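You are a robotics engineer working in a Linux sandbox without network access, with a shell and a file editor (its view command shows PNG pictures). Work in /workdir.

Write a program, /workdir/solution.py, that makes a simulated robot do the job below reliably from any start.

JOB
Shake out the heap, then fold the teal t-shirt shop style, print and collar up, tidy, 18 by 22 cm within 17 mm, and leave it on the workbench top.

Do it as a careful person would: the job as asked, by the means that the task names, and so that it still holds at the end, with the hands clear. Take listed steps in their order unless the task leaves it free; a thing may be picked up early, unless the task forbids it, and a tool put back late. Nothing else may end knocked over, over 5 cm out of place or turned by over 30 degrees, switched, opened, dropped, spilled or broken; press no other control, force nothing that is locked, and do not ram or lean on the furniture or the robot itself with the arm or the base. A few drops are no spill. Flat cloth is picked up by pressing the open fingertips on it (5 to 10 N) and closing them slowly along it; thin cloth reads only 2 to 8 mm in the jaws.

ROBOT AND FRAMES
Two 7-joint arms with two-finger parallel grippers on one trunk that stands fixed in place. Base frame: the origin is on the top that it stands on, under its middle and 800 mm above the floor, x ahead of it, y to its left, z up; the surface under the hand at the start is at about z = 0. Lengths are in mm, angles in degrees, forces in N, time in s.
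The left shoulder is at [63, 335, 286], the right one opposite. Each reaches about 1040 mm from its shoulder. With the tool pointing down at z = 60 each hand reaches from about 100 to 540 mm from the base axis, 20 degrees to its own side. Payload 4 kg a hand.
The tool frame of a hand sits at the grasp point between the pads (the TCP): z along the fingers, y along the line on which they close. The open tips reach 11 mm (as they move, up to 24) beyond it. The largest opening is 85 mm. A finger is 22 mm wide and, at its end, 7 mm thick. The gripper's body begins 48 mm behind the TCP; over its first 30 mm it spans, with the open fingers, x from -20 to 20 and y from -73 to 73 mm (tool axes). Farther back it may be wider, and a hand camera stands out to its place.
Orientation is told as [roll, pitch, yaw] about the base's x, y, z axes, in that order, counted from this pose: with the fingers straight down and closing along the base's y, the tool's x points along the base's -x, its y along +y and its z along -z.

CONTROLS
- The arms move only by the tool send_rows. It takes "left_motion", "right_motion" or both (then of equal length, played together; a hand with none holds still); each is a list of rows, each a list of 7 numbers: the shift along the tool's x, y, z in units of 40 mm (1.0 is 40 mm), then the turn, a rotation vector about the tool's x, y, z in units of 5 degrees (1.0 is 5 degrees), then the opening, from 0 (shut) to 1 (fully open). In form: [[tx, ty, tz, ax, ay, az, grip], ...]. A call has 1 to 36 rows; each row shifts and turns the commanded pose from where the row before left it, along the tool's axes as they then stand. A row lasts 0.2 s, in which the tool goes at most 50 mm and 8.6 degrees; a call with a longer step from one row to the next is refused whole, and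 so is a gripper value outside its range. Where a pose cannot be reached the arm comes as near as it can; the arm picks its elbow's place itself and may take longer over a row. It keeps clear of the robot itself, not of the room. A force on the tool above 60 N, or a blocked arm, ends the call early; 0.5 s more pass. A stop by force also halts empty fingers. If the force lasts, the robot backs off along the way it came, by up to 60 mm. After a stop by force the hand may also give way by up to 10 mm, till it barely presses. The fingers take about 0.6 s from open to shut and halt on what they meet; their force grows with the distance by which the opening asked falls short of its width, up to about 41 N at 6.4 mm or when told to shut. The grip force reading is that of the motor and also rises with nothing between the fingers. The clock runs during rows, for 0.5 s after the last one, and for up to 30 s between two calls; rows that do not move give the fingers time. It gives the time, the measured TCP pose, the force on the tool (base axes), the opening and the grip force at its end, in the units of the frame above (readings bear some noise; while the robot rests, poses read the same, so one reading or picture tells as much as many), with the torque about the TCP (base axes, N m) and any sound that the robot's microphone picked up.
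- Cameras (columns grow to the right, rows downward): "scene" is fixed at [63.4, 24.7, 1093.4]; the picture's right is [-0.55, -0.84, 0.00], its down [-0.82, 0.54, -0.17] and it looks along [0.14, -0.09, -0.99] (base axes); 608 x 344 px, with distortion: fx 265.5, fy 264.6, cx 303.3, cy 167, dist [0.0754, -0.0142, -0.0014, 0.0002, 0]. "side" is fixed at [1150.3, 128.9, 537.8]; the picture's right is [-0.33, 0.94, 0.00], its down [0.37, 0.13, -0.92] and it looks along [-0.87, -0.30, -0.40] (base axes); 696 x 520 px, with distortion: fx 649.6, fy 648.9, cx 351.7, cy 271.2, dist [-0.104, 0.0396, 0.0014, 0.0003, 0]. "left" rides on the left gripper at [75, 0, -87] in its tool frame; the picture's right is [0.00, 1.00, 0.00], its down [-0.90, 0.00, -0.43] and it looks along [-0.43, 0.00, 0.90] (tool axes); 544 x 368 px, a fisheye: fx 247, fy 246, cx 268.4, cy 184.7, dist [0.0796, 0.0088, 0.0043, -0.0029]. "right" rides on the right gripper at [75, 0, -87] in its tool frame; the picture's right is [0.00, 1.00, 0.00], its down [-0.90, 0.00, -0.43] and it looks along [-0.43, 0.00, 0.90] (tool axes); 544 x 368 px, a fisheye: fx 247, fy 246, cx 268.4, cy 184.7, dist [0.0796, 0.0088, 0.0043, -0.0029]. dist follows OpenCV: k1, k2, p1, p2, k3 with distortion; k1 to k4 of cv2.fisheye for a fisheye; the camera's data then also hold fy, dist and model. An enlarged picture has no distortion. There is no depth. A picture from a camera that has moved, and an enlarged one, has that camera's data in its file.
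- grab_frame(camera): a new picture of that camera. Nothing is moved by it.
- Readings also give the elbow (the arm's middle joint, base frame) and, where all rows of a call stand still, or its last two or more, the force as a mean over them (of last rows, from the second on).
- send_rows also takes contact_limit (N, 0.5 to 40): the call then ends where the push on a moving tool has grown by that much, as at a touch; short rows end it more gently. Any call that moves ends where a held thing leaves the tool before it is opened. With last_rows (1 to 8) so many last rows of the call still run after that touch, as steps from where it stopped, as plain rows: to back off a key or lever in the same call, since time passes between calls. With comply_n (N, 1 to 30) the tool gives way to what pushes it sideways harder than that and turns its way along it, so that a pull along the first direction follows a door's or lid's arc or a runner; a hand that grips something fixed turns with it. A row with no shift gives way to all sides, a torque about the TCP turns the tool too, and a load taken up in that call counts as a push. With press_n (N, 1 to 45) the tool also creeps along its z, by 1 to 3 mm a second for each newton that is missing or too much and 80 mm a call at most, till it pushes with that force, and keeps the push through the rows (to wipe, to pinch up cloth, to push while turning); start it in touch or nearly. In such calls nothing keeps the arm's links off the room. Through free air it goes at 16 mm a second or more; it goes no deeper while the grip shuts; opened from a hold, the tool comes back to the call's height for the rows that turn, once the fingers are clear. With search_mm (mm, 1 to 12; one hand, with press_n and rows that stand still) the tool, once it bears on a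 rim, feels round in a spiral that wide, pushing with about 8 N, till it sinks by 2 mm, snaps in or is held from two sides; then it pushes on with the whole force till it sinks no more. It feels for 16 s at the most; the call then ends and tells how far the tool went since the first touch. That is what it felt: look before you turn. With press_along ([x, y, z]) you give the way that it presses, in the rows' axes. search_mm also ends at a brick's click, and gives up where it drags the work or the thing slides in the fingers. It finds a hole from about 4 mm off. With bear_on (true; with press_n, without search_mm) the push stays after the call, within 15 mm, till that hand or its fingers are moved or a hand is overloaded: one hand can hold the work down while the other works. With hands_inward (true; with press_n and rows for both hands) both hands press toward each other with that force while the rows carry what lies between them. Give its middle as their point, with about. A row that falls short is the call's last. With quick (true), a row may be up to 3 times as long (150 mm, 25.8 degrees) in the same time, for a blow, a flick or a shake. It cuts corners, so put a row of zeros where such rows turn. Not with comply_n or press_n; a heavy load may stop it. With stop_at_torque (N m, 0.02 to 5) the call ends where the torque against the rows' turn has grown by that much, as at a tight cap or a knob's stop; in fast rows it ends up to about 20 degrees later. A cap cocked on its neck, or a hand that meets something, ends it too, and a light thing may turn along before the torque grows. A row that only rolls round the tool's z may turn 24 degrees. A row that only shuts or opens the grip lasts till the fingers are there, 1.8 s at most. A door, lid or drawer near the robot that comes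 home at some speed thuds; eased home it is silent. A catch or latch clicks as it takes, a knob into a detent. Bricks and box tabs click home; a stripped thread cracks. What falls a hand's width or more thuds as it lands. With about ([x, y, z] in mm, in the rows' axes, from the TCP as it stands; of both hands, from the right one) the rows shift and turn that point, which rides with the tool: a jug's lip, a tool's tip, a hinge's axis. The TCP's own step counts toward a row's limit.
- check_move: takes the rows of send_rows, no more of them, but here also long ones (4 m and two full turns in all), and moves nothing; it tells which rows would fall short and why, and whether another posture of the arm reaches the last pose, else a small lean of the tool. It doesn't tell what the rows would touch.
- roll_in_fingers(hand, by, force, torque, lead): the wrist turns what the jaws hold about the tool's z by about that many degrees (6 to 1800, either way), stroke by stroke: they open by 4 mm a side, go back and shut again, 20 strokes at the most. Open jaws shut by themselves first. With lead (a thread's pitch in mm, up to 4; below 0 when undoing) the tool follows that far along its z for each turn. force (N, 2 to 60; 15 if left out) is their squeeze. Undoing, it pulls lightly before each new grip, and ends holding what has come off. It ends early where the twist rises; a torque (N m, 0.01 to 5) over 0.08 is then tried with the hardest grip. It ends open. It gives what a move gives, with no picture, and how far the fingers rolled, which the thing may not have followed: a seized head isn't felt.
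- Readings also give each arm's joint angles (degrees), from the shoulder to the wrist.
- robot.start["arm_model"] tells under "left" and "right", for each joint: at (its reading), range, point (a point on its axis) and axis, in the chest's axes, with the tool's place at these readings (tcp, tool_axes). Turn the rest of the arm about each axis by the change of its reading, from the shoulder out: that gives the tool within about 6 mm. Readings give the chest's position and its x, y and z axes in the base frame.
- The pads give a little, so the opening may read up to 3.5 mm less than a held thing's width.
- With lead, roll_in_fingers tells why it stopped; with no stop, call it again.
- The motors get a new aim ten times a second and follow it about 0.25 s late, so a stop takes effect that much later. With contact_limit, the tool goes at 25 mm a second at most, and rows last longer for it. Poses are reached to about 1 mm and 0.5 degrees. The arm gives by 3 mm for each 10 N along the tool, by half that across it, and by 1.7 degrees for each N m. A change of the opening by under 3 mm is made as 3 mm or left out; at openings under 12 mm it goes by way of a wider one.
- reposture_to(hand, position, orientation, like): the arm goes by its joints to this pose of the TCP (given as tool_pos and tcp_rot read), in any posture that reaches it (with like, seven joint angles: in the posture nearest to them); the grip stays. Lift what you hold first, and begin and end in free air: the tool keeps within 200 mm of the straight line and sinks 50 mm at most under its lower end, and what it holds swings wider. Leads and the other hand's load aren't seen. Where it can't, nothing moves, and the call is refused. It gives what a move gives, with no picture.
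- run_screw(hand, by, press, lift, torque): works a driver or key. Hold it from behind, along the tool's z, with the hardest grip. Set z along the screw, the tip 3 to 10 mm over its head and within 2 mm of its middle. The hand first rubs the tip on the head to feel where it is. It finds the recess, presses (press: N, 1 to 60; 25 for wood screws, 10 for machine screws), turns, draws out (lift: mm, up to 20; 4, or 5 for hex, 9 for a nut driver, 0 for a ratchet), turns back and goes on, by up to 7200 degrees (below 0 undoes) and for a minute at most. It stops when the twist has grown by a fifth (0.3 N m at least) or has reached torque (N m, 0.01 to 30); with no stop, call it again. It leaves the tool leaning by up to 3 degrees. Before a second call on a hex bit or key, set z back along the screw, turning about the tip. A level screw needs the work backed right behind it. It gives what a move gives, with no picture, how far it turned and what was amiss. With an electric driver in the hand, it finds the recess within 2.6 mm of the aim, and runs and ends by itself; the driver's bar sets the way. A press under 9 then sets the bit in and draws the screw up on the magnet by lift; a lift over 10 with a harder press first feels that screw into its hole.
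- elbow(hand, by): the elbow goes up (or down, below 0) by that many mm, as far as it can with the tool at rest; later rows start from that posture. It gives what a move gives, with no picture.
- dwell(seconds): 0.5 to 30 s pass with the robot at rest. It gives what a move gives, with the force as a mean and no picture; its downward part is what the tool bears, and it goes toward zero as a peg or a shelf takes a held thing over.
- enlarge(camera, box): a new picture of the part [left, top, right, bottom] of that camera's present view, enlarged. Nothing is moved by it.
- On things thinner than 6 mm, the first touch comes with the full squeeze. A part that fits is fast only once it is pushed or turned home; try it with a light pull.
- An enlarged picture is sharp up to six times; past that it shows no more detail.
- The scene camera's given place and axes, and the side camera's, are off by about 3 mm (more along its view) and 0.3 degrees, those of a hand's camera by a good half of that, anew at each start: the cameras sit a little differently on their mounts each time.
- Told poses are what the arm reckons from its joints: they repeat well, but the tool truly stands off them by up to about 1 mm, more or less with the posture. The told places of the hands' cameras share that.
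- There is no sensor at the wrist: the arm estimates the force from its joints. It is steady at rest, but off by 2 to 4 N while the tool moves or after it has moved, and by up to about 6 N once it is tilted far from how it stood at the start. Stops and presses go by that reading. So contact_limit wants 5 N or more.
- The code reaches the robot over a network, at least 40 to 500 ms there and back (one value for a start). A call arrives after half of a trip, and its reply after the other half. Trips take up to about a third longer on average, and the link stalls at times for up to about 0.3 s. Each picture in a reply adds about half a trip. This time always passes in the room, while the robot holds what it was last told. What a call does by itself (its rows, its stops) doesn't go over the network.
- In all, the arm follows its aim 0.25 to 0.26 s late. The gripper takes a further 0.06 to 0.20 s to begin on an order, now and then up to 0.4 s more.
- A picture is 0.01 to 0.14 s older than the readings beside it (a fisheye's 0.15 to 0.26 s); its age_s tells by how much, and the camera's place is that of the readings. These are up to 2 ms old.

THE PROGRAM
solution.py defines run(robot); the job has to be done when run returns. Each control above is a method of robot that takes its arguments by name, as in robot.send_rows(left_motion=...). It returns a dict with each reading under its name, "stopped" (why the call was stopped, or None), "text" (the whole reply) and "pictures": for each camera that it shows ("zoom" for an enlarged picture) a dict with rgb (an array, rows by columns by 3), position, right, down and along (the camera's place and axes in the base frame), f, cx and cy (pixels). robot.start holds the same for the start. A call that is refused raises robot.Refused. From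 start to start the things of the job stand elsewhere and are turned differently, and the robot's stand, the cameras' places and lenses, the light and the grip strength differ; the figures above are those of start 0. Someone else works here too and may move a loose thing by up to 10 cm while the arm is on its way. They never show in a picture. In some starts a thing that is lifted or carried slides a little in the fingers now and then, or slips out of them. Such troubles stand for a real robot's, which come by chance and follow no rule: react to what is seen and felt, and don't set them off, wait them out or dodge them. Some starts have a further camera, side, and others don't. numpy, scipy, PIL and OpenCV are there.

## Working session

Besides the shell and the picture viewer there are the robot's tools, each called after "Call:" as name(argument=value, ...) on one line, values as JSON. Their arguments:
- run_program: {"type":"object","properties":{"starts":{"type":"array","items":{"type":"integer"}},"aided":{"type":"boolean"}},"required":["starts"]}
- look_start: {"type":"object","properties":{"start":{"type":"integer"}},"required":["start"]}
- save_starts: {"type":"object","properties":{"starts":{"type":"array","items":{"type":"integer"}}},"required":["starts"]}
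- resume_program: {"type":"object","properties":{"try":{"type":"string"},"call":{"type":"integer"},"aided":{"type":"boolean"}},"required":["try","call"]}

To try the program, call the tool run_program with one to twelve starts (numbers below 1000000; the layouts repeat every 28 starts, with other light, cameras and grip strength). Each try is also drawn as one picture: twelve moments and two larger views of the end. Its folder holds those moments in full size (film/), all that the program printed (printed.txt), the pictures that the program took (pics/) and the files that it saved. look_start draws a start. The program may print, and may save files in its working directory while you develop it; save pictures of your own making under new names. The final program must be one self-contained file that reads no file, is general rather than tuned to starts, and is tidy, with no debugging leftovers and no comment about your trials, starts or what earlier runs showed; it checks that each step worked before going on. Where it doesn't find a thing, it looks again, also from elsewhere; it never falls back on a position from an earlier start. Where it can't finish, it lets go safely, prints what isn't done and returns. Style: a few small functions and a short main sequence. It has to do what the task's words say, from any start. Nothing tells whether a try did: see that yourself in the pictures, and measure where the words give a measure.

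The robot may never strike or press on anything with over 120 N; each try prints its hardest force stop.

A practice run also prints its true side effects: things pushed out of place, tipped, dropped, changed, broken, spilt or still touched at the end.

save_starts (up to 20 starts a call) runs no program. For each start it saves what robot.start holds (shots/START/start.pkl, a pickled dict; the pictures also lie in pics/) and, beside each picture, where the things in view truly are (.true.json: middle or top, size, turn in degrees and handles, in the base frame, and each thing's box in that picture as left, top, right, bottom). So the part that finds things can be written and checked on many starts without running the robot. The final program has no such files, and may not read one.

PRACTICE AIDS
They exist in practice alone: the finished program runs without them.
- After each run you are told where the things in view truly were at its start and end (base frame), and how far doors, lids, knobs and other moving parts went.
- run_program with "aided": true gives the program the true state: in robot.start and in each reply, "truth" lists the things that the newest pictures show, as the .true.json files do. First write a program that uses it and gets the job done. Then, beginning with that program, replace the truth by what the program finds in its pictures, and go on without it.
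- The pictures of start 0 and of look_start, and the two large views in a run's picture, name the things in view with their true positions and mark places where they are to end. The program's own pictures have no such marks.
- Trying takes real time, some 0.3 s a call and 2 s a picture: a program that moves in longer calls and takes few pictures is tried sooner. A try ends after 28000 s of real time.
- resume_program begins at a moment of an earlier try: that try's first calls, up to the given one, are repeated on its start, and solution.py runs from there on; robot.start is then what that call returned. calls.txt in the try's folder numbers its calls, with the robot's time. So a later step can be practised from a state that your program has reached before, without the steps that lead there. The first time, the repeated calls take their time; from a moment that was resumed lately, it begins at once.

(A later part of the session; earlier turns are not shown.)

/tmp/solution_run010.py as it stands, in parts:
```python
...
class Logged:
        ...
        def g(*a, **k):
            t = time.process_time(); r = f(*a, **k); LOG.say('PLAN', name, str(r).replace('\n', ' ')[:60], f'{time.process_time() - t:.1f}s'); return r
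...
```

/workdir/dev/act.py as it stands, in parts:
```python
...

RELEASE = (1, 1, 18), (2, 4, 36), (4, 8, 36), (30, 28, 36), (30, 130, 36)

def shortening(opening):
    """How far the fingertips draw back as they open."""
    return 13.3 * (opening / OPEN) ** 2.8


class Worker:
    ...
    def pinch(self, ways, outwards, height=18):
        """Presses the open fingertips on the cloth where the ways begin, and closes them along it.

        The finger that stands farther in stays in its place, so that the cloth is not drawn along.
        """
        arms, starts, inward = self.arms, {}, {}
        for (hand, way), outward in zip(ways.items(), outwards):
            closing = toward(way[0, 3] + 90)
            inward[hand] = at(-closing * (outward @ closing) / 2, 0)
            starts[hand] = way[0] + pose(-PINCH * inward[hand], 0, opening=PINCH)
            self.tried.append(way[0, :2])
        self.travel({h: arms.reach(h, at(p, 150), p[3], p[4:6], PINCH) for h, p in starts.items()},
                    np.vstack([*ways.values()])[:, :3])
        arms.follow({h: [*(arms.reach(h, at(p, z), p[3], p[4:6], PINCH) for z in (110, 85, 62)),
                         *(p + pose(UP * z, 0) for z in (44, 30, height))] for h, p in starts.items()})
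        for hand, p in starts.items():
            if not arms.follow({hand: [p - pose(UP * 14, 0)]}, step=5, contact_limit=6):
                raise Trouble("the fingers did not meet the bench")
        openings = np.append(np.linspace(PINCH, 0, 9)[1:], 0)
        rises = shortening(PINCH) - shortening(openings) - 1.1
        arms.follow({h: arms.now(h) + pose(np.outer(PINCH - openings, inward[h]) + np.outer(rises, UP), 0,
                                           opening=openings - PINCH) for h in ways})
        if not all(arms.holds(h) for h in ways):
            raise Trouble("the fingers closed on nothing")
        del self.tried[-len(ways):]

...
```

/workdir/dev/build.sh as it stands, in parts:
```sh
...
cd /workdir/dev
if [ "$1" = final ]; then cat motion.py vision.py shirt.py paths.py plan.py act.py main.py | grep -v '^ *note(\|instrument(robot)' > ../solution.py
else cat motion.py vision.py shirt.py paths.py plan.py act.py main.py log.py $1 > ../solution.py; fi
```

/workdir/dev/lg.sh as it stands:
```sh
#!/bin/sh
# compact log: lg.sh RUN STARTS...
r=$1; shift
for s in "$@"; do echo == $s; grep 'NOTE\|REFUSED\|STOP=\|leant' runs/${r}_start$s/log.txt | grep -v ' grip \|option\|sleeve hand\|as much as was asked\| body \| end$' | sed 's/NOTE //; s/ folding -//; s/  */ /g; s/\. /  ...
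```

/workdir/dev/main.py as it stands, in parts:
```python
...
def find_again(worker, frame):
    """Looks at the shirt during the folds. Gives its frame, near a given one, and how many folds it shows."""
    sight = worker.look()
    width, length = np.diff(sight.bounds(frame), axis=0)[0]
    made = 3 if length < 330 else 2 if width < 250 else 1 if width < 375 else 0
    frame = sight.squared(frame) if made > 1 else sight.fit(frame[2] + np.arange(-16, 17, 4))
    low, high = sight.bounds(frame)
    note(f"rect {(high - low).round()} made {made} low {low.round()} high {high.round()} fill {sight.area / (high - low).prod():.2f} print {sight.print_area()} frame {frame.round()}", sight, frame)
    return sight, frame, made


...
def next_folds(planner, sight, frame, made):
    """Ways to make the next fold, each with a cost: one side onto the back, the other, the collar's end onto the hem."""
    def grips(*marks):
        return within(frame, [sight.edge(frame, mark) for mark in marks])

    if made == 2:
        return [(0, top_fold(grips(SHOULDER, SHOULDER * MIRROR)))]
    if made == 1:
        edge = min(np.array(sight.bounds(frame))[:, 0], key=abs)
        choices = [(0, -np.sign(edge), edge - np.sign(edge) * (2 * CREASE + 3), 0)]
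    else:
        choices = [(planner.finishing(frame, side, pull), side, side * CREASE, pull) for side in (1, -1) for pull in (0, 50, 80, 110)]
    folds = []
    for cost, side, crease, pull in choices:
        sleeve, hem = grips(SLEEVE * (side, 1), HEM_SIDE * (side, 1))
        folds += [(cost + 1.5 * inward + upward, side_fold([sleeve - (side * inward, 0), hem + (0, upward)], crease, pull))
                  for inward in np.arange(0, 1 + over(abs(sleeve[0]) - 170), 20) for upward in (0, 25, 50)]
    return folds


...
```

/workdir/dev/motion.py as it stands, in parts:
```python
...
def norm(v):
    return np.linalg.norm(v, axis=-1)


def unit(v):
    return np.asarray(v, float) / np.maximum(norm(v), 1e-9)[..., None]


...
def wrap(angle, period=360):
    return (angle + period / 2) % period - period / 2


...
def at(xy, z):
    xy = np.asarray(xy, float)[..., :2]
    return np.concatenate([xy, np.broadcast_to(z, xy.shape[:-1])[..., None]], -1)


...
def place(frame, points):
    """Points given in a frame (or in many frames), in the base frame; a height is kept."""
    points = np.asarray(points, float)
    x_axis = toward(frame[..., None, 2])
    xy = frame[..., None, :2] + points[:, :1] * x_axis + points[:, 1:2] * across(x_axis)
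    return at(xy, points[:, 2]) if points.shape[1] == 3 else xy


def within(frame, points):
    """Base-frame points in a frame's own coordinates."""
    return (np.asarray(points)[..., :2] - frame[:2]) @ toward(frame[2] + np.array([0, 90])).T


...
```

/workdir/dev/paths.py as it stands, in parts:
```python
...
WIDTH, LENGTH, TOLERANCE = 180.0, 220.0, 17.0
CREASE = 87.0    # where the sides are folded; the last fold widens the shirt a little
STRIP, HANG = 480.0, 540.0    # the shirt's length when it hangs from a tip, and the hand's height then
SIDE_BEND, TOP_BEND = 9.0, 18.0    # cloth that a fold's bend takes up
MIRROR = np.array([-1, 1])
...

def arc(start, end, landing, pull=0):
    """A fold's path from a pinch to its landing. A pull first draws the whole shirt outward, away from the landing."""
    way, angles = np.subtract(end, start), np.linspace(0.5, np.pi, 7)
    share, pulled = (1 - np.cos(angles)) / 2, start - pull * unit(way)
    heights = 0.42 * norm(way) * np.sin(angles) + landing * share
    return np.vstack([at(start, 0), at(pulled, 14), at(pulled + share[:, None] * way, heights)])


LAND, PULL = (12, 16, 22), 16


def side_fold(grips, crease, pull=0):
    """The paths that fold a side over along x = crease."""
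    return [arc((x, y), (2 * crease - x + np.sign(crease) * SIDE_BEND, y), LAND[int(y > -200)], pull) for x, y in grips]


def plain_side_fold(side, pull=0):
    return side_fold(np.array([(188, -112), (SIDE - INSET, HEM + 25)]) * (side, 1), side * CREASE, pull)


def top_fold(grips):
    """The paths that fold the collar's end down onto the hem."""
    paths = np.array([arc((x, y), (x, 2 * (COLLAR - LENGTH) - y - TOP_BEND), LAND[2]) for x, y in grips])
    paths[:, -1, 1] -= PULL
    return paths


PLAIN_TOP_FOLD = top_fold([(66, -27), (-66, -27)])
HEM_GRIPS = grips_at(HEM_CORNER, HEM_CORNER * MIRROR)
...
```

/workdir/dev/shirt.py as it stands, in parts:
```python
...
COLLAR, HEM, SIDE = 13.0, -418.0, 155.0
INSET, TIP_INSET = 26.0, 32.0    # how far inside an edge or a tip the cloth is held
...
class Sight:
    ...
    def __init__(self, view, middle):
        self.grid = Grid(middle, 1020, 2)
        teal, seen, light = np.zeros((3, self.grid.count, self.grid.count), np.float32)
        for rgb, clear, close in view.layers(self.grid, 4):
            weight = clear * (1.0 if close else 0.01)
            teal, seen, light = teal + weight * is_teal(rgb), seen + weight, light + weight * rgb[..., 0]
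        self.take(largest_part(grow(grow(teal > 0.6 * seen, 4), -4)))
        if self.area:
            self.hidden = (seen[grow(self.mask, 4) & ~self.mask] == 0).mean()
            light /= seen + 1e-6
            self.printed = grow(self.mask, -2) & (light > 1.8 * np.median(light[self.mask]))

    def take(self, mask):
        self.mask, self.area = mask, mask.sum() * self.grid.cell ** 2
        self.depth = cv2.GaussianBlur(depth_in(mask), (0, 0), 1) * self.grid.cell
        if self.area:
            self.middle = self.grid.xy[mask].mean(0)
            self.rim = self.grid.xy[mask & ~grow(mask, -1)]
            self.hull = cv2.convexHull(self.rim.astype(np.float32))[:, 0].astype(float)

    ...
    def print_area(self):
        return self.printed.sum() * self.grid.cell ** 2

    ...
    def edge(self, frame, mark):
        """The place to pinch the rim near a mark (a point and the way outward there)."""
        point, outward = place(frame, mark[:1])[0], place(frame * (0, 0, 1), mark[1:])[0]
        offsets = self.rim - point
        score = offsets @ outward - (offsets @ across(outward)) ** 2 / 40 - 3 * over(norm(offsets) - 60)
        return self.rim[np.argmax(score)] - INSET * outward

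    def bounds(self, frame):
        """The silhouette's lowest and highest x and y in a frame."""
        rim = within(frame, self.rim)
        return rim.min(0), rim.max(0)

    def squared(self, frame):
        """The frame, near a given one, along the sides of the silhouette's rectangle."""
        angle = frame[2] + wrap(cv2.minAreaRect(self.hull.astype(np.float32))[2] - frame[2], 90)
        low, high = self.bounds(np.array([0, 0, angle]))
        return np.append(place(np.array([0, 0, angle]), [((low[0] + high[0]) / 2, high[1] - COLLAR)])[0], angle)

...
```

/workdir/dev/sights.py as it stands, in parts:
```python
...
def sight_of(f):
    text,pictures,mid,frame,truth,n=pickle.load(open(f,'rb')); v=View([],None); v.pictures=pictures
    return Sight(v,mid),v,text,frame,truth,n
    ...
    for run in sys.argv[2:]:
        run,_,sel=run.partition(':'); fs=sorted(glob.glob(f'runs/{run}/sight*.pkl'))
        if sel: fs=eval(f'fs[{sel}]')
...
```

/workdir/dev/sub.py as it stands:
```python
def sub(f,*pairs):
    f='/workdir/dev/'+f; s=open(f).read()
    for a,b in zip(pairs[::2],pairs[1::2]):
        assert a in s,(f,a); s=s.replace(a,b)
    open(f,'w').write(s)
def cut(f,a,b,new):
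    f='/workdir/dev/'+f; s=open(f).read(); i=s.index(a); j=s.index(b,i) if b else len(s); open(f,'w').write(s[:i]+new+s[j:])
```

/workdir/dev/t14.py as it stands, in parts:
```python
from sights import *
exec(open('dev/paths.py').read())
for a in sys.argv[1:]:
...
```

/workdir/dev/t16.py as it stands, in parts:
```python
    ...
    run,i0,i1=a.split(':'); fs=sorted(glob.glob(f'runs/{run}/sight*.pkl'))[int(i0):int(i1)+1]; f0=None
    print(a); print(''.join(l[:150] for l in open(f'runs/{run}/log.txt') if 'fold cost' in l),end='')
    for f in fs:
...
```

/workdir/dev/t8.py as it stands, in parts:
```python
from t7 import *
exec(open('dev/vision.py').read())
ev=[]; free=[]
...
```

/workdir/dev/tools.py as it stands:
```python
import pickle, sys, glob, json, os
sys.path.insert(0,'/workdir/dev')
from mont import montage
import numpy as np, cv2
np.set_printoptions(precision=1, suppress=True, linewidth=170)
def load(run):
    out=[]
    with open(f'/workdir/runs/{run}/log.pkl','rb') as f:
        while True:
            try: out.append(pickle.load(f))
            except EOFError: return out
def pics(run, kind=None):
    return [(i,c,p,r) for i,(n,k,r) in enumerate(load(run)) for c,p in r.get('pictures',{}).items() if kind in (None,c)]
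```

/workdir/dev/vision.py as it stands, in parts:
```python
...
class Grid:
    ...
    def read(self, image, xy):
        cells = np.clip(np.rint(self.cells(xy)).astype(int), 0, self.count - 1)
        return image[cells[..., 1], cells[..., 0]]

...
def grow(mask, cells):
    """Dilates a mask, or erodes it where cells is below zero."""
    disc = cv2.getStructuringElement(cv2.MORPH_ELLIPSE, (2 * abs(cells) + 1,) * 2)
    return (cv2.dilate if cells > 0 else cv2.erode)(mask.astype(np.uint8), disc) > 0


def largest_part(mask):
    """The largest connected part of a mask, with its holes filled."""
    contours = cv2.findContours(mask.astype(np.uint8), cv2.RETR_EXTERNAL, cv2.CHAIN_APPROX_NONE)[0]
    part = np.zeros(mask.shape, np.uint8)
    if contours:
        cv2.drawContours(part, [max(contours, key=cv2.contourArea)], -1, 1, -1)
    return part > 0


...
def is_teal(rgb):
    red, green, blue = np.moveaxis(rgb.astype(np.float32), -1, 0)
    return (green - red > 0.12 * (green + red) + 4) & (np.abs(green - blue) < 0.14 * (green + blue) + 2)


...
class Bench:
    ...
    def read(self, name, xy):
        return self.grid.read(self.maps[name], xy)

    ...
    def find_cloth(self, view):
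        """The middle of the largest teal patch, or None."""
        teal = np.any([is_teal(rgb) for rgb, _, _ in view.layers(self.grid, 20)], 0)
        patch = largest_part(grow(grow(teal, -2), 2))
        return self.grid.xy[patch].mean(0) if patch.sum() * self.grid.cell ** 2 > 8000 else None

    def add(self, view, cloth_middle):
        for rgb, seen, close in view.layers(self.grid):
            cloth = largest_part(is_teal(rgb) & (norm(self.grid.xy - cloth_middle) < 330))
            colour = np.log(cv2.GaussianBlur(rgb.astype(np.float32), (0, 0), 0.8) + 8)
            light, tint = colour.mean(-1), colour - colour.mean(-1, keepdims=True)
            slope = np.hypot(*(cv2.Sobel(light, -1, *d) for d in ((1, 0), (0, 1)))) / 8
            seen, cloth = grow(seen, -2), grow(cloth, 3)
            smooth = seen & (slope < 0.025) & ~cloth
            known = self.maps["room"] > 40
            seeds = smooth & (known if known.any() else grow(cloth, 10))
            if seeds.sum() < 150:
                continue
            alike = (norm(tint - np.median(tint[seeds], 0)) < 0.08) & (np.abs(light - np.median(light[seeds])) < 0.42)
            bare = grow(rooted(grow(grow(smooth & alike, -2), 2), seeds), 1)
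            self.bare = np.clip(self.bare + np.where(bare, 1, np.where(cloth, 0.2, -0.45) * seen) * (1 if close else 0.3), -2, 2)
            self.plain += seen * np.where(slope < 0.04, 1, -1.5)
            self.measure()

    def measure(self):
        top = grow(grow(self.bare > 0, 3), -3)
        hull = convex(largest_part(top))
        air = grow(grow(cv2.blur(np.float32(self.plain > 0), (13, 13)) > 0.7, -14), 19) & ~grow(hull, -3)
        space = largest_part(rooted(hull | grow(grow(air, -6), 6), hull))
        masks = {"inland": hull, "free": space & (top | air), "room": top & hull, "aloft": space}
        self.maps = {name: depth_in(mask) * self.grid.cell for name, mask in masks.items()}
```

View /workdir/v/a.png

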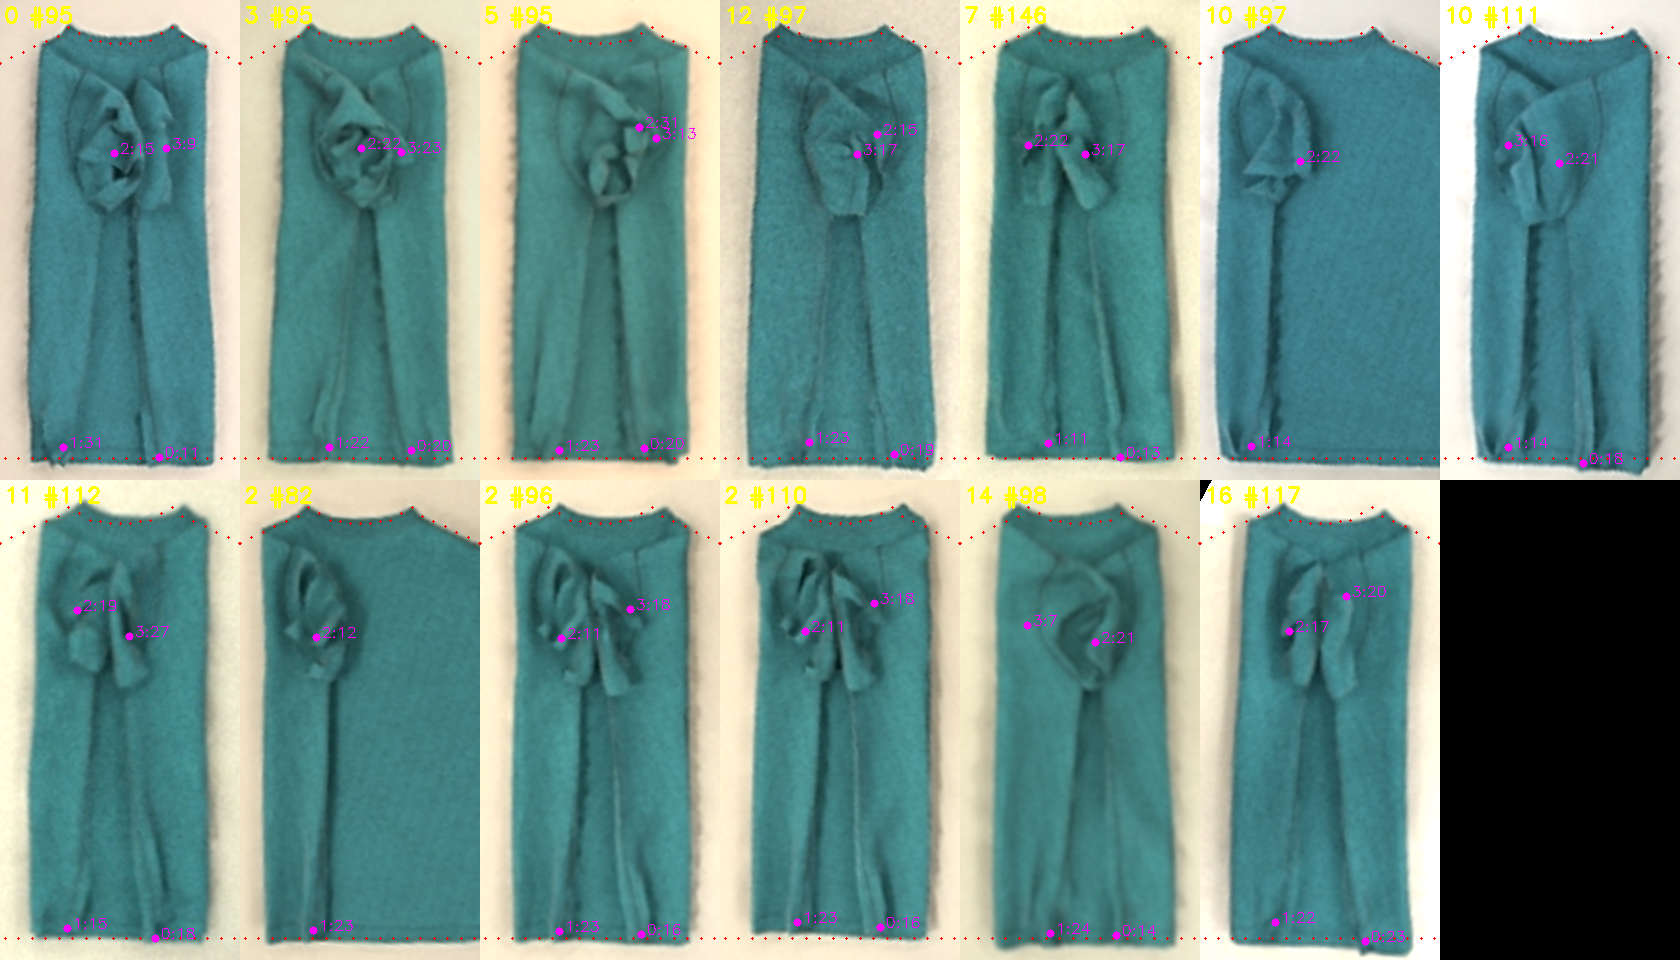

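```bash
cd /workdir; cat > dev/t28.py <<'E'
# planned and actual creases
from sights import *
import re
Y=(-60,-110,-200,-300,-390)
def edges(s,frame):
    r=within(frame,s.rim); return np.array([[f(r[np.abs(r[:,1]-y)<5,0]) for y in Y] for f in (np.min,np.max)])
for run in sys.argv[1:]:
    via={int(m[0]):eval(m[1]) for m in re.findall(r'NOTE #(\d+) \S+ fold cost \d+ own \d+ via (.*)',open(f'runs/{run}/log.txt').read())}
    S=[sight_of(f) for f in sorted(glob.glob(f'runs/{run}/sight*.pkl'))[-8:]]
    for a,b in zip(S,S[1:]):
        if a[5] not in via or 'made 2' in a[2] or 'made 3' in b[2] or 'rect' not in b[2]: continue
        v=np.array(sorted(via[a[5]],key=lambda p:-p[0][1])); side=np.sign(v[0,0,0]); pull=abs(v[0,1,0]-v[0,0,0]); e=edges(b[0],b[3]); crease=abs(v[1,1,0]+v[1,2,0]-side*9)/2-pull
        if 'made 1' in b[2]:
            moved=side*within(a[3],place(b[3],[(0,-110),(0,-390)]))[:,0]
            print(run[4:].ljust(8),'1st pull',pull,'grips',np.abs(v[:,0,0]),v[1,0,1],'moved',moved.round(),'crease',crease,'got',(side*e[int(side>0)]).round())
        else:
            e0=edges(a[0],a[3]); print(run[4:].ljust(8),'   2nd grips',np.abs(v[:,0,0]),v[1,0,1],'planned width',(crease-side*e0[int(side<0)]).round(),'got',(e[1]-e[0]).round())
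E
python3 dev/t28.py 012_start{0,16,14,12,3,5,7,11,2,10} | sort -k2,2 -s
```

```text
start0      2nd grips [193 129] -389 planned width [165. 165. 167. 176. 176.] got [165. 166. 174. 182. 177.]
start3      2nd grips [186 130] -387 planned width [159. 159. 163. 169. 176.] got [160. 160. 166. 173. 178.]
start5      2nd grips [202 125] -393 planned width [169. 168. 169. 173. 177.] got [167. 164. 166. 170. 170.]
start7      2nd grips [186 123] -366 planned width [174. 173. 174. 175. 176.] got [167. 167. 170. 178. 182.]
start2      2nd grips [174 122] -394 planned width [176. 173. 174. 175. 173.] got [166. 166. 168. 173. 170.]
start16     2nd grips [167 126] -397 planned width [175. 175. 176. 177. 175.] got [163. 163. 167. 171. 175.]
start14     2nd grips [171 123] -390 planned width [164. 166. 169. 175. 177.] got [156. 158. 162. 170. 171.]
start12     2nd grips [201 123] -389 planned width [165. 164. 165. 171. 177.] got [165. 166. 172. 179. 184.]
start11     2nd grips [178 126] -398 planned width [174. 173. 173. 175. 177.] got [167. 168. 167. 173. 174.]
start10     2nd grips [221 123] -390 planned width [173. 173. 176. 177. 174.] got [170. 171. 174. 175. 171.]
start0   1st pull 0 grips [163 127] -389 moved [2. 0.] crease 87.0 got [78. 78. 80. 89. 89.]
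start3   1st pull 80 grips [161 127] -396 moved [70. 66.] crease 87.0 got [ 83.  83.  88.  93. 100.]
start5   1st pull 80 grips [162 129] -390 moved [66. 70.] crease 87.0 got [89. 88. 89. 93. 97.]
start7   1st pull 80 grips [168 129] -383 moved [60. 70.] crease 87.0 got [93. 92. 93. 94. 95.]
start2   1st pull 80 grips [165 126] -389 moved [59. 71.] crease 87.0 got [96. 94. 95. 95. 94.]
start16  1st pull 0 grips [164 126] -396 moved [-0. -1.] crease 87.0 got [88. 88. 89. 90. 88.]
start14  1st pull 0 grips [215 134] -394 moved [ 3. -4.] crease 87.0 got [86. 88. 90. 97. 98.]
start12  1st pull 50 grips [182 128] -395 moved [31. 32.] crease 87.0 got [ 95.  94.  95. 101. 107.]
start11  1st pull 80 grips [176 129] -403 moved [59. 66.] crease 87.0 got [ 98.  98.  98. 100. 101.]
start10  1st pull 110 grips [182 122] -395 moved [88. 93.] crease 87.0 got [ 99.  99. 102. 103. 100.]
```

```bash
cd /workdir
grep 'NOTE\|REFUSED\|STOP=\|leant' runs/012_start6/log.txt | grep -v ' grip \|as much as' | cut -c1-150;  rm -f v/a.png; python3 dev/sights.py 4 012_start6:1: 012_start4:0:3 012_start7:0:3
```

```text
NOTE #11 t=32.3 area 27392 share 0.19 print 0 folding -
NOTE #11 t=32.3 body 0.05 low [-243. -187.] high [-12. -10.]
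NOTE #11 t=32.3 sleeve hand 1911 1321 best place [ 344. -192. -165.] 913
NOTE #28 t=102.5 area 38936 share 0.27 print 0 folding -
NOTE #28 t=102.5 body 0.15 low [-199. -162.] high [256.   2.]
NOTE #28 t=102.5 chosen [ 80. 432. 128.] costs [148]
NOTE #46 t=152.9 area 96364 share 0.58 print 0 folding -
NOTE #46 t=152.9 body 0.72 low [-235. -419.] high [ 244. -115.]
NOTE #46 t=152.9 option 1 reach 23 lay 363 folding 953 goal [ 368. -144. -158.]
NOTE #46 t=152.9 option -1 reach 913 lay 750 folding 1237 goal [ 392. -120. -150.]
NOTE #46 t=152.9 chosen [ 368. -144. -158.] costs [1340]
NOTE #66 t=214.6 area 120100 share 0.53 print 0 folding -
NOTE #66 t=214.6 body 0.68 low [-189. -417.] high [219.   7.]
NOTE #66 t=214.6 chosen [344. 648. -52.] costs [528, 452]
NOTE #91 t=280.1 area 114812 share 0.62 print 0 folding -
NOTE #91 t=280.1 body 0.72 low [-254. -421.] high [241. -80.]
NOTE #91 t=280.1 option 1 reach 471 lay 659 folding 943 goal [ 368. -144. -158.]
NOTE #91 t=280.1 option -1 reach 43 lay 632 folding 1239 goal [ 392. -120. -150.]
NOTE #91 t=280.1 sleeve hand 1888 1305 best place [ 344. -192. -165.] 909
NOTE #108 t=335.8 area 46932 share 0.29 print 0 folding -
NOTE #108 t=335.8 body 0.10 low [-203. -168.] high [238.   1.]
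NOTE #108 t=335.8 chosen [ 80. 432. 128.] costs [114]
NOTE #127 t=396.5 area 66844 share 0.37 print 0 folding -
NOTE #127 t=396.5 body 0.31 low [ -62. -454.] high [252.  -4.]
NOTE #127 t=396.5 sleeve hand 2007 1455 best place [ 344. -192. -165.] 1031
NOTE #144 t=455.2 area 59304 share 0.28 print 0 folding -
NOTE #144 t=455.2 body 0.46 low [-237. -425.] high [ 223. -208.]
```

View /workdir/v/a.png

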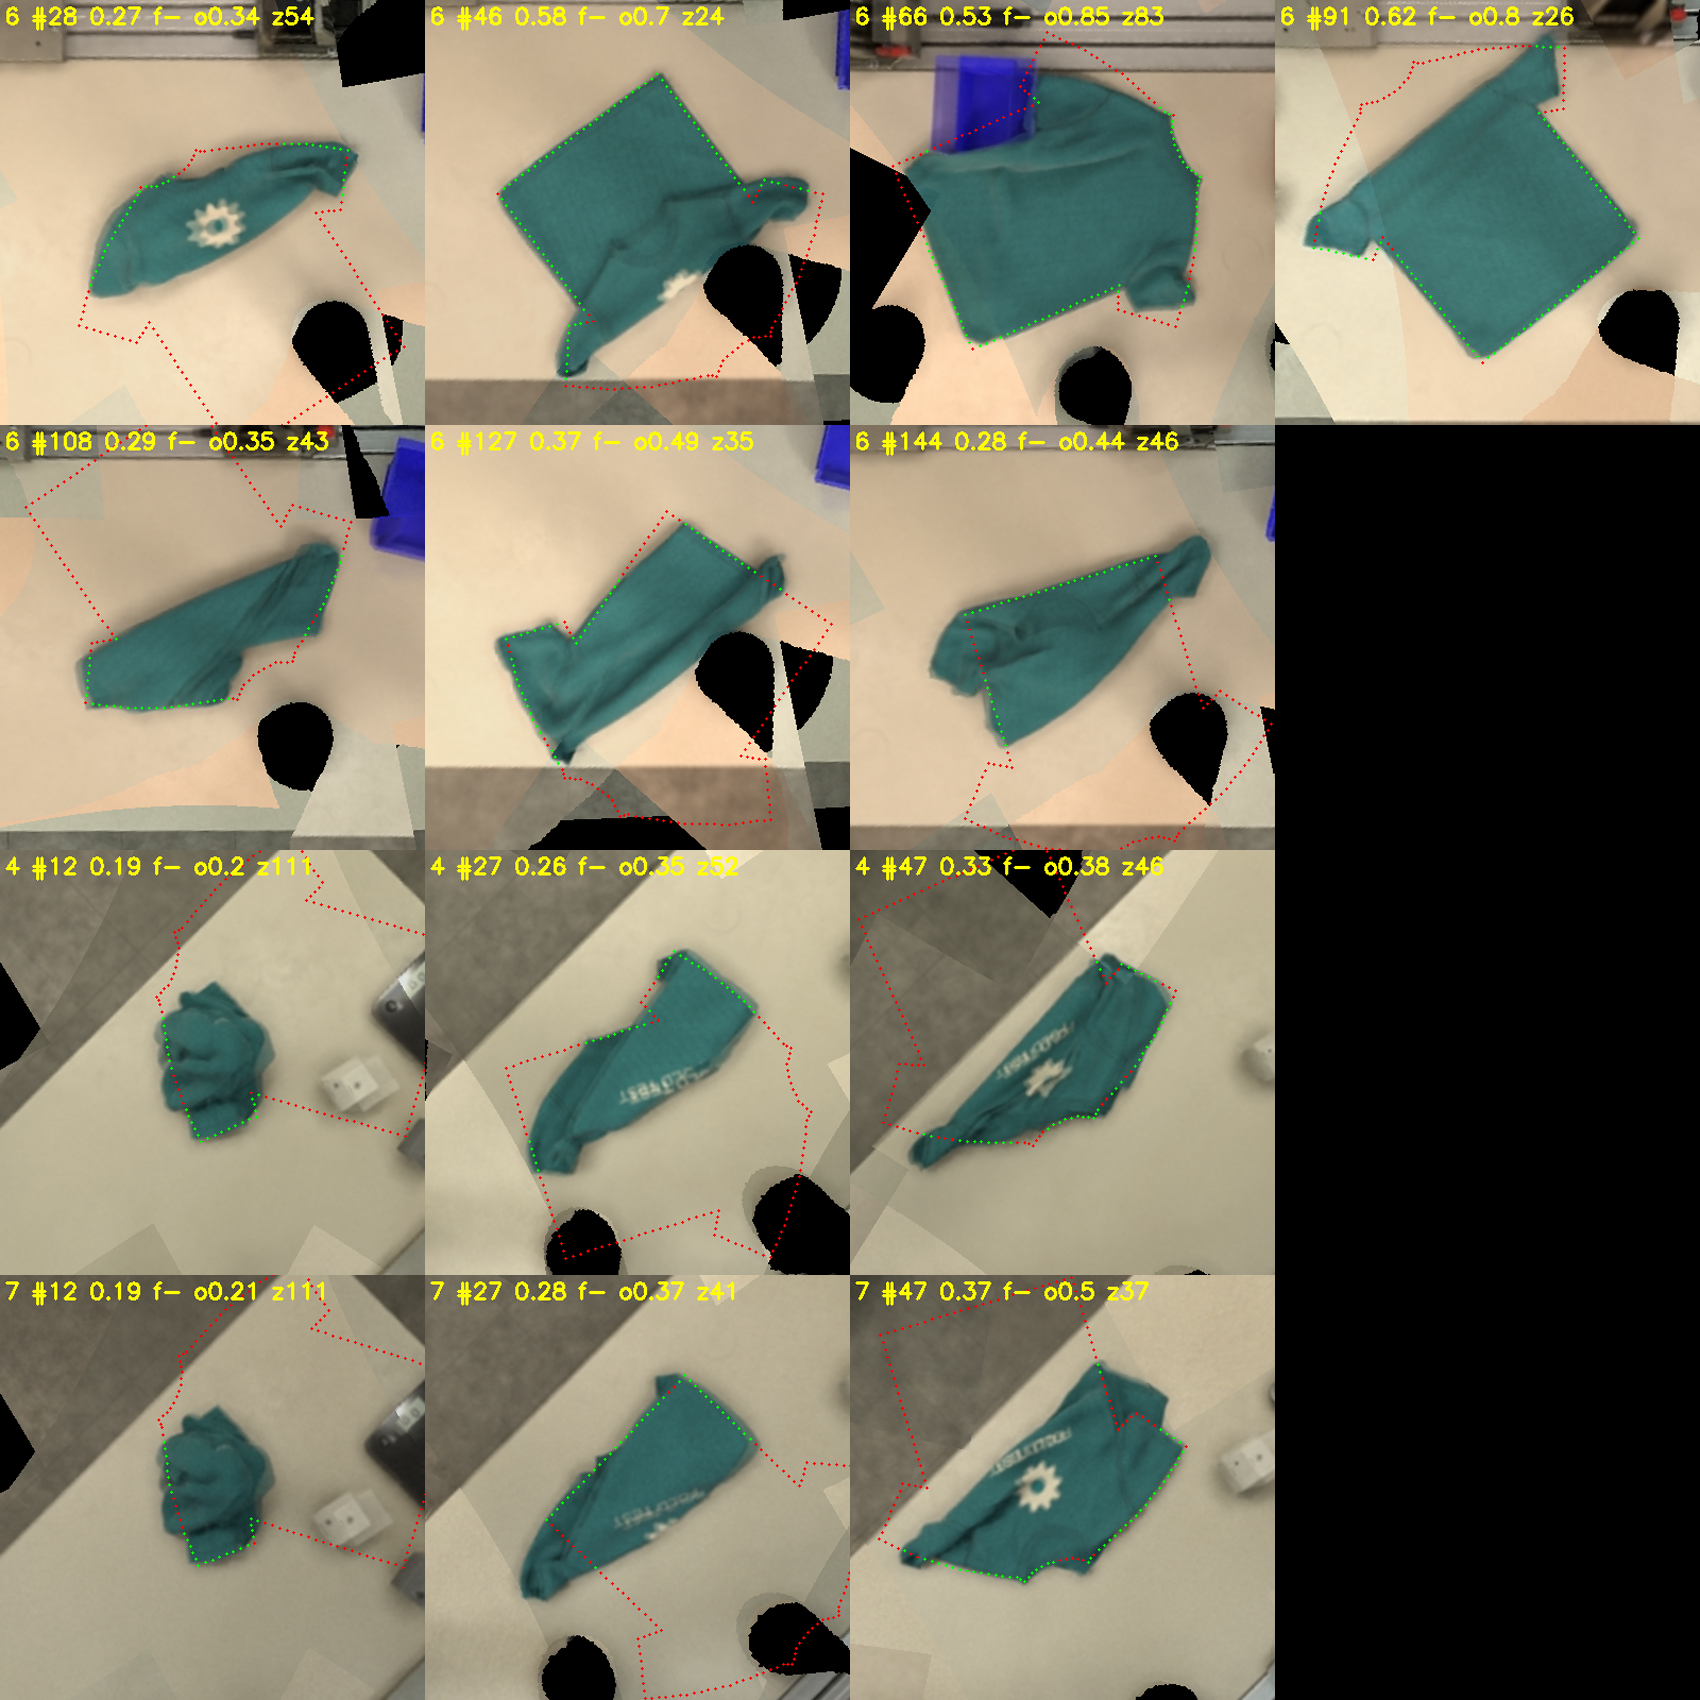

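```bash
cd /workdir; cat > dev/t29.py <<'E'
from sights import *
ims=[]
for run in sys.argv[1:]:
    s,v,text,frame,truth,n=sight_of(sorted(glob.glob(f'runs/{run}/sight*.pkl'))[-1])
    if not ims: print(truth)
    print(run, within(frame,np.array(truth['corners'])).round().tolist())
E
python3 dev/t29.py 012_start{0,3,5,12,7,14}; ls runs/012_start0/film runs/012_start0/pics | tail -8
```

```text
{'name': 'teal t-shirt', 'centre': [360.0, -312.0, 13.0], 'corners': [[335.0, -452.0, 12.0], [478.0, -382.0, 2.0], [386.0, -184.0, 16.0], [232.0, -263.0, 20.0]], 'top_z': 38.0, 'own_corners': [[419.0, -369.0, 8.0], [334.0, -399.0, 13.0], [368.0, -343.0, 10.0], [442.0, -296.0, 9.0]], 'lies_open': 0.28, 'neck': [409.0, -418.0, 2.0]}
012_start0 [[-78.0, -207.0], [81.0, -203.0], [80.0, 16.0], [-93.0, 8.0]]
{'name': 'teal t-shirt', 'centre': [409.0, -251.0, 14.0], 'corners': [[414.0, -393.0, 8.0], [540.0, -301.0, 15.0], [431.0, -130.0, 9.0], [280.0, -217.0, 18.0]], 'top_z': 44.0, 'own_corners': [[486.0, -298.0, 10.0], [427.0, -328.0, 13.0], [378.0, -279.0, 12.0], [488.0, -233.0, 10.0]], 'lies_open': 0.27, 'neck': [471.0, -350.0, 2.0]}
012_start3 [[-72.0, -203.0], [84.0, -193.0], [84.0, 10.0], [-90.0, 18.0]]
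{'name': 'teal t-shirt', 'centre': [421.0, -262.0, 14.0], 'corners': [[411.0, -400.0, 15.0], [548.0, -315.0, 7.0], [440.0, -138.0, 23.0], [295.0, -218.0, 11.0]], 'top_z': 37.0, 'own_corners': [[488.0, -317.0, 10.0], [427.0, -355.0, 6.0], [351.0, -278.0, 9.0], [485.0, -256.0, 19.0]], 'lies_open': 0.27, 'neck': [468.0, -366.0, 2.0]}
012_start5 [[-72.0, -200.0], [89.0, -194.0], [83.0, 13.0], [-82.0, 16.0]]
{'name': 'teal t-shirt', 'centre': [396.0, -310.0, 13.0], 'corners': [[386.0, -452.0, 20.0], [515.0, -382.0, 7.0], [430.0, -180.0, 16.0], [269.0, -254.0, 11.0]], 'top_z': 37.0, 'own_corners': [[468.0, -349.0, 9.0], [390.0, -373.0, 11.0], [434.0, -317.0, 13.0], [416.0, -326.0, 17.0]], 'lies_open': 0.29, 'neck': [439.0, -416.0, 2.0]}
012_start12 [[-72.0, -216.0], [75.0, -208.0], [85.0, 11.0], [-92.0, 13.0]]
{'name': 'teal t-shirt', 'centre': [248.0, -57.0, 15.0], 'corners': [[114.0, -35.0, 7.0], [248.0, -186.0, 27.0], [374.0, -57.0, 7.0], [258.0, 72.0, 10.0]], 'top_z': 41.0, 'own_corners': [[158.0, -15.0, 9.0], [216.0, 20.0, 7.0], [279.0, -6.0, 15.0], [229.0, -120.0, 17.0]], 'lies_open': 0.26, 'neck': [160.0, 11.0, 2.0]}
012_start7 [[83.0, -188.0], [90.0, 14.0], [-90.0, 7.0], [-95.0, -166.0]]
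{'name': 'teal t-shirt', 'centre': [355.0, 307.0, 15.0], 'corners': [[297.0, 426.0, 7.0], [235.0, 259.0, 9.0], [389.0, 184.0, 17.0], [467.0, 379.0, 25.0]], 'top_z': 41.0, 'own_corners': [[347.0, 404.0, 8.0], [403.0, 380.0, 16.0], [365.0, 266.0, 12.0], [399.0, 306.0, 29.0]], 'lies_open': 0.27, 'neck': [411.0, 404.0, 3.0]}
012_start14 [[90.0, -176.0], [88.0, 2.0], [-82.0, 17.0], [-86.0, -193.0]]
136_scene.json
136_scene.png
137_left.json
137_left.png
138_right.json
138_right.png
139_side.json
139_side.png
```

View /workdir/runs/012_start0/film.png

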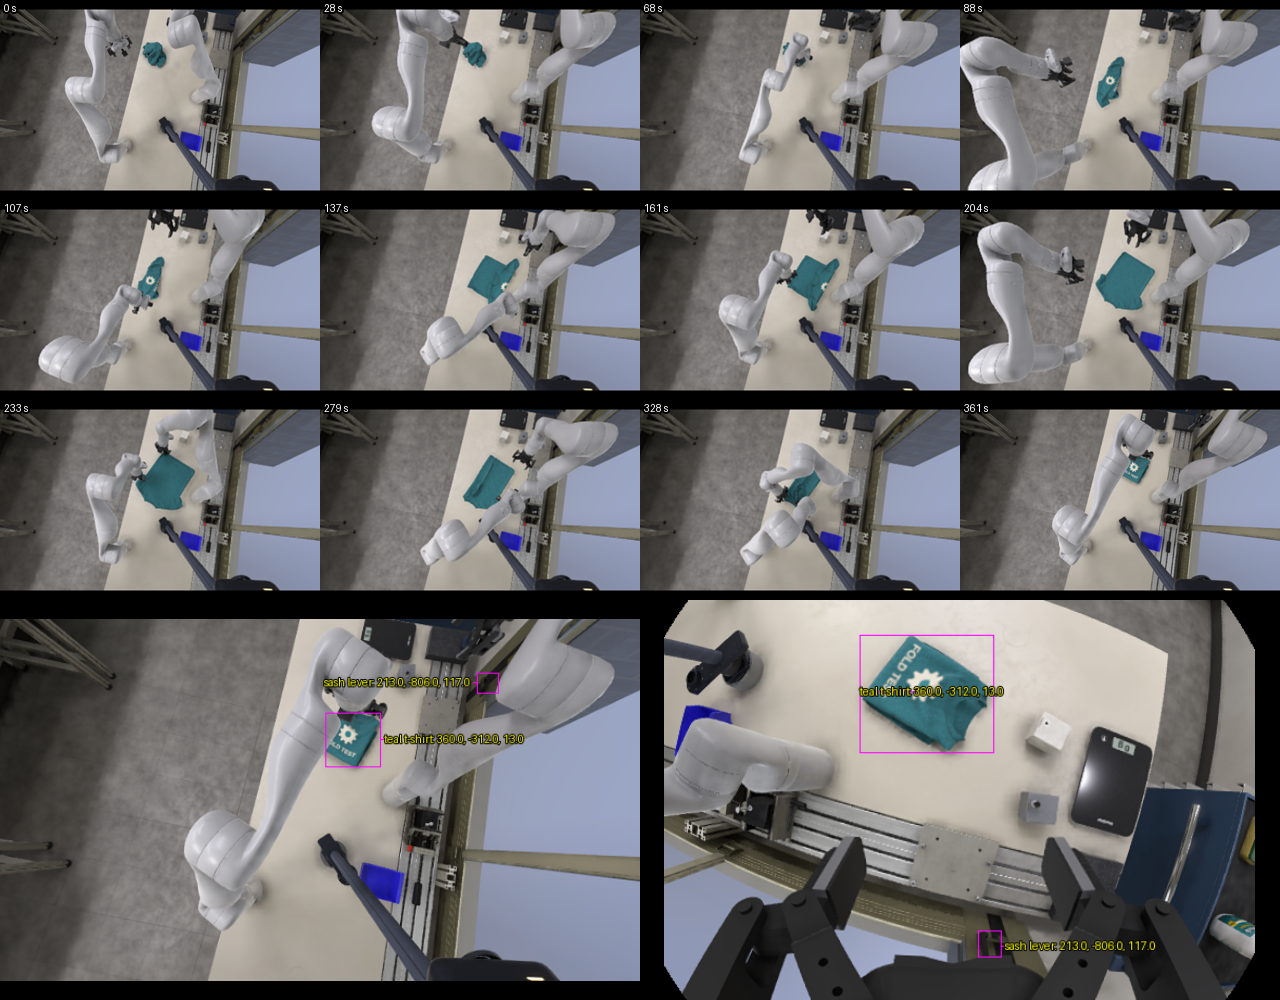

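```bash
cd /workdir; cat > /tmp/e.py <<'E'
import sys; sys.path.insert(0,'/workdir/dev')
from sub import *
sub('vision.py','''def largest_part(mask):''','''def bridge(mask, cells):
    """Closes a mask's narrow gaps, or takes its narrow parts away where cells is below zero."""
    return grow(grow(mask, cells), -cells)


def largest_part(mask):''',
'grow(grow(teal, -2), 2)','bridge(teal, -2)','grow(grow(smooth & alike, -2), 2)','bridge(smooth & alike, -2)',
'grow(grow(self.bare > 0, 3), -3)','bridge(self.bare > 0, 3)','grow(grow(air, -6), 6)','bridge(air, -6)')
sub('shirt.py','''teal, seen, light = teal + weight * is_teal(rgb), seen + weight, light + weight * rgb[..., 0]
        self.take(largest_part(grow(grow(teal > 0.6 * seen, 4), -4)))''','''teal, seen, light = teal + weight * bridge(is_teal(rgb), 5), seen + weight, light + weight * rgb[..., 0]
        self.take(largest_part(bridge(teal > 0.6 * seen, 4)))''',
'''        angle = frame[2] + wrap(cv2.minAreaRect(self.hull.astype(np.float32))[2] - frame[2], 90)
''','''        down, right = np.gradient(cv2.GaussianBlur(self.depth, (0, 0), 3))
        normals = (right + 1j * down)[np.abs(self.depth) < 3]
        angle = frame[2] + wrap(np.angle((normals ** 4).sum(), deg=True) / 4 - frame[2], 90)
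''',
'''    def bounds(self, frame):
        """The silhouette's lowest and highest x and y in a frame."""
        rim = within(frame, self.rim)
        return rim.min(0), rim.max(0)
''','''    def bounds(self, frame, y=0, reach=np.inf):
        """The silhouette's lowest and highest x and y in a frame; if so wanted, of its part near some y."""
        rim = within(frame, self.rim)
        offsets = np.abs(rim[:, 1] - y)
        rim = rim[offsets <= offsets.min() + reach]
        return np.array([rim.min(0), rim.max(0)])
''')
cut('paths.py','def arc(','PLAIN_TOP_FOLD =','''def arc(start, end, landing, pull=0):
    """A fold's path from a pinch to its landing. A pull first draws the whole shirt outward, away from the landing."""
    outward, angles = unit(np.subtract(start, end)), np.linspace(0.5, np.pi, 7)
    pulled, end = start + (pull and pull + SLACK) * outward, end + pull * outward
    share = (1 - np.cos(angles)) / 2
    heights = 0.42 * norm(end - pulled) * np.sin(angles) + landing * share
    return np.vstack([at(start, 0), at(pulled, 14), at(pulled + share[:, None] * (end - pulled), heights)])


def side_fold(grips, creases, pull=0):
    """The paths that fold a side over, held at its sleeve and near its hem. The creases are the fold's x there."""
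    return [arc((x, y), (2 * crease - x + np.sign(crease) * bend, y), landing, pull)
            for (x, y), crease, bend, landing in zip(grips, creases, SIDE_BENDS, (16, 12))]


def plain_side_fold(side, pull=0):
    return side_fold(np.array([(188, -112), (SIDE - INSET, HEM + 25)]) * (side, 1), [side * CREASE] * 2, pull)


def top_fold(grips):
    """The paths that fold the collar's end down onto the hem, and draw it taut as it lands."""
    paths = np.array([arc((x, y), (x, 2 * (COLLAR - LENGTH) - y - TOP_BEND), 22) for x, y in grips])
    paths[:, -1, 1] -= SLACK
    return paths


''')
sub('paths.py','SIDE_BEND, TOP_BEND = 9.0, 18.0    # cloth that a fold\'s bend takes up','''SIDE_BENDS, TOP_BEND = (17.0, 3.0), 18.0    # cloth that a fold's bend takes up
SLACK = 15.0    # how far a pinch moves before the cloth follows it''','CREASE = 87.0','CREASE = 88.0')
sub('main.py','''        edge = min(np.array(sight.bounds(frame))[:, 0], key=abs)
        choices = [(0, -np.sign(edge), edge - np.sign(edge) * (2 * CREASE + 3), 0)]
''','''        side = np.sign(sight.bounds(frame)[:, 0].sum())
        edges = np.array([sight.bounds(frame, y, 30)[int(side < 0), 0] for y in (-110, -370)])
        choices = [(0, side, edges + side * (2 * CREASE + 2), 0)]
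''','side, side * CREASE, pull)','side, [side * CREASE] * 2, pull)','for cost, side, crease, pull','for cost, side, creases, pull','(0, upward)], crease, pull)','(0, upward)], creases, pull)',
'np.diff(sight.bounds(frame), axis=0)[0]','np.ptp(sight.bounds(frame), axis=0)')
sub('act.py','shortening(openings) - 1.1','shortening(openings) - PRESS','RELEASE = ','PRESS = 2.3\nRELEASE = ')
E
python3 /tmp/e.py; cat > dev/t30.py <<'E'
from sights import *
for run in sys.argv[1:]:
    out=''
    for f in sorted(glob.glob(f'runs/{run}/sight*.pkl'))[-2:]:
        s,v,text,frame,truth,n=sight_of(f); g=s.squared(frame); b=s.bounds(g); d=np.ptp(b,axis=0)
        out+=f' | turn {g[2]-frame[2]:.1f} {d.round()} fill {s.area/d.prod():.2f} print {s.print_area()} off {within(g,s.grid.xy[s.printed]).mean(0).round() if s.print_area()>500 else ""}'
    print(run,out)
E
python3 dev/t30.py 012_start{0,3,5,12,7,10,11,2,14,16}
```

```text
012_start0  | turn -0.3 [183. 430.] fill 0.92 print 0 off  | turn 0.6 [183. 224.] fill 0.93 print 7500 off [  9. -61.]
012_start3  | turn -0.8 [181. 425.] fill 0.90 print 0 off  | turn 2.1 [181. 219.] fill 0.86 print 6368 off [ -2. -72.]
012_start5  | turn -1.1 [175. 432.] fill 0.94 print 0 off  | turn 0.2 [178. 220.] fill 0.92 print 7488 off [  4. -51.]
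012_start12  | turn -0.6 [186. 433.] fill 0.91 print 0 off  | turn 1.3 [186. 234.] fill 0.90 print 7488 off [ -6. -77.]
012_start7  | turn -0.1 [184. 430.] fill 0.92 print 0 off  | turn -1.8 [183. 210.] fill 0.88 print 6276 off [ 18. -59.]
012_start10  | turn -0.7 [179. 434.] fill 0.93 print 0 off  | turn -2.1 [183. 213.] fill 0.89 print 6776 off [ 19. -53.]
012_start11  | turn -0.7 [176. 433.] fill 0.94 print 0 off  | turn 0.6 [178. 216.] fill 0.90 print 6536 off [ 13. -61.]
012_start2  | turn 0.0 [174. 428.] fill 0.94 print 0 off  | turn -0.4 [189. 219.] fill 0.88 print 6112 off [ -6. -52.]
012_start14  | turn -0.1 [173. 435.] fill 0.93 print 0 off  | turn -0.6 [178. 212.] fill 0.90 print 6272 off [-14. -57.]
012_start16  | turn -1.7 [180. 438.] fill 0.91 print 0 off  | turn -1.5 [181. 220.] fill 0.90 print 7076 off [ -2. -62.]
```

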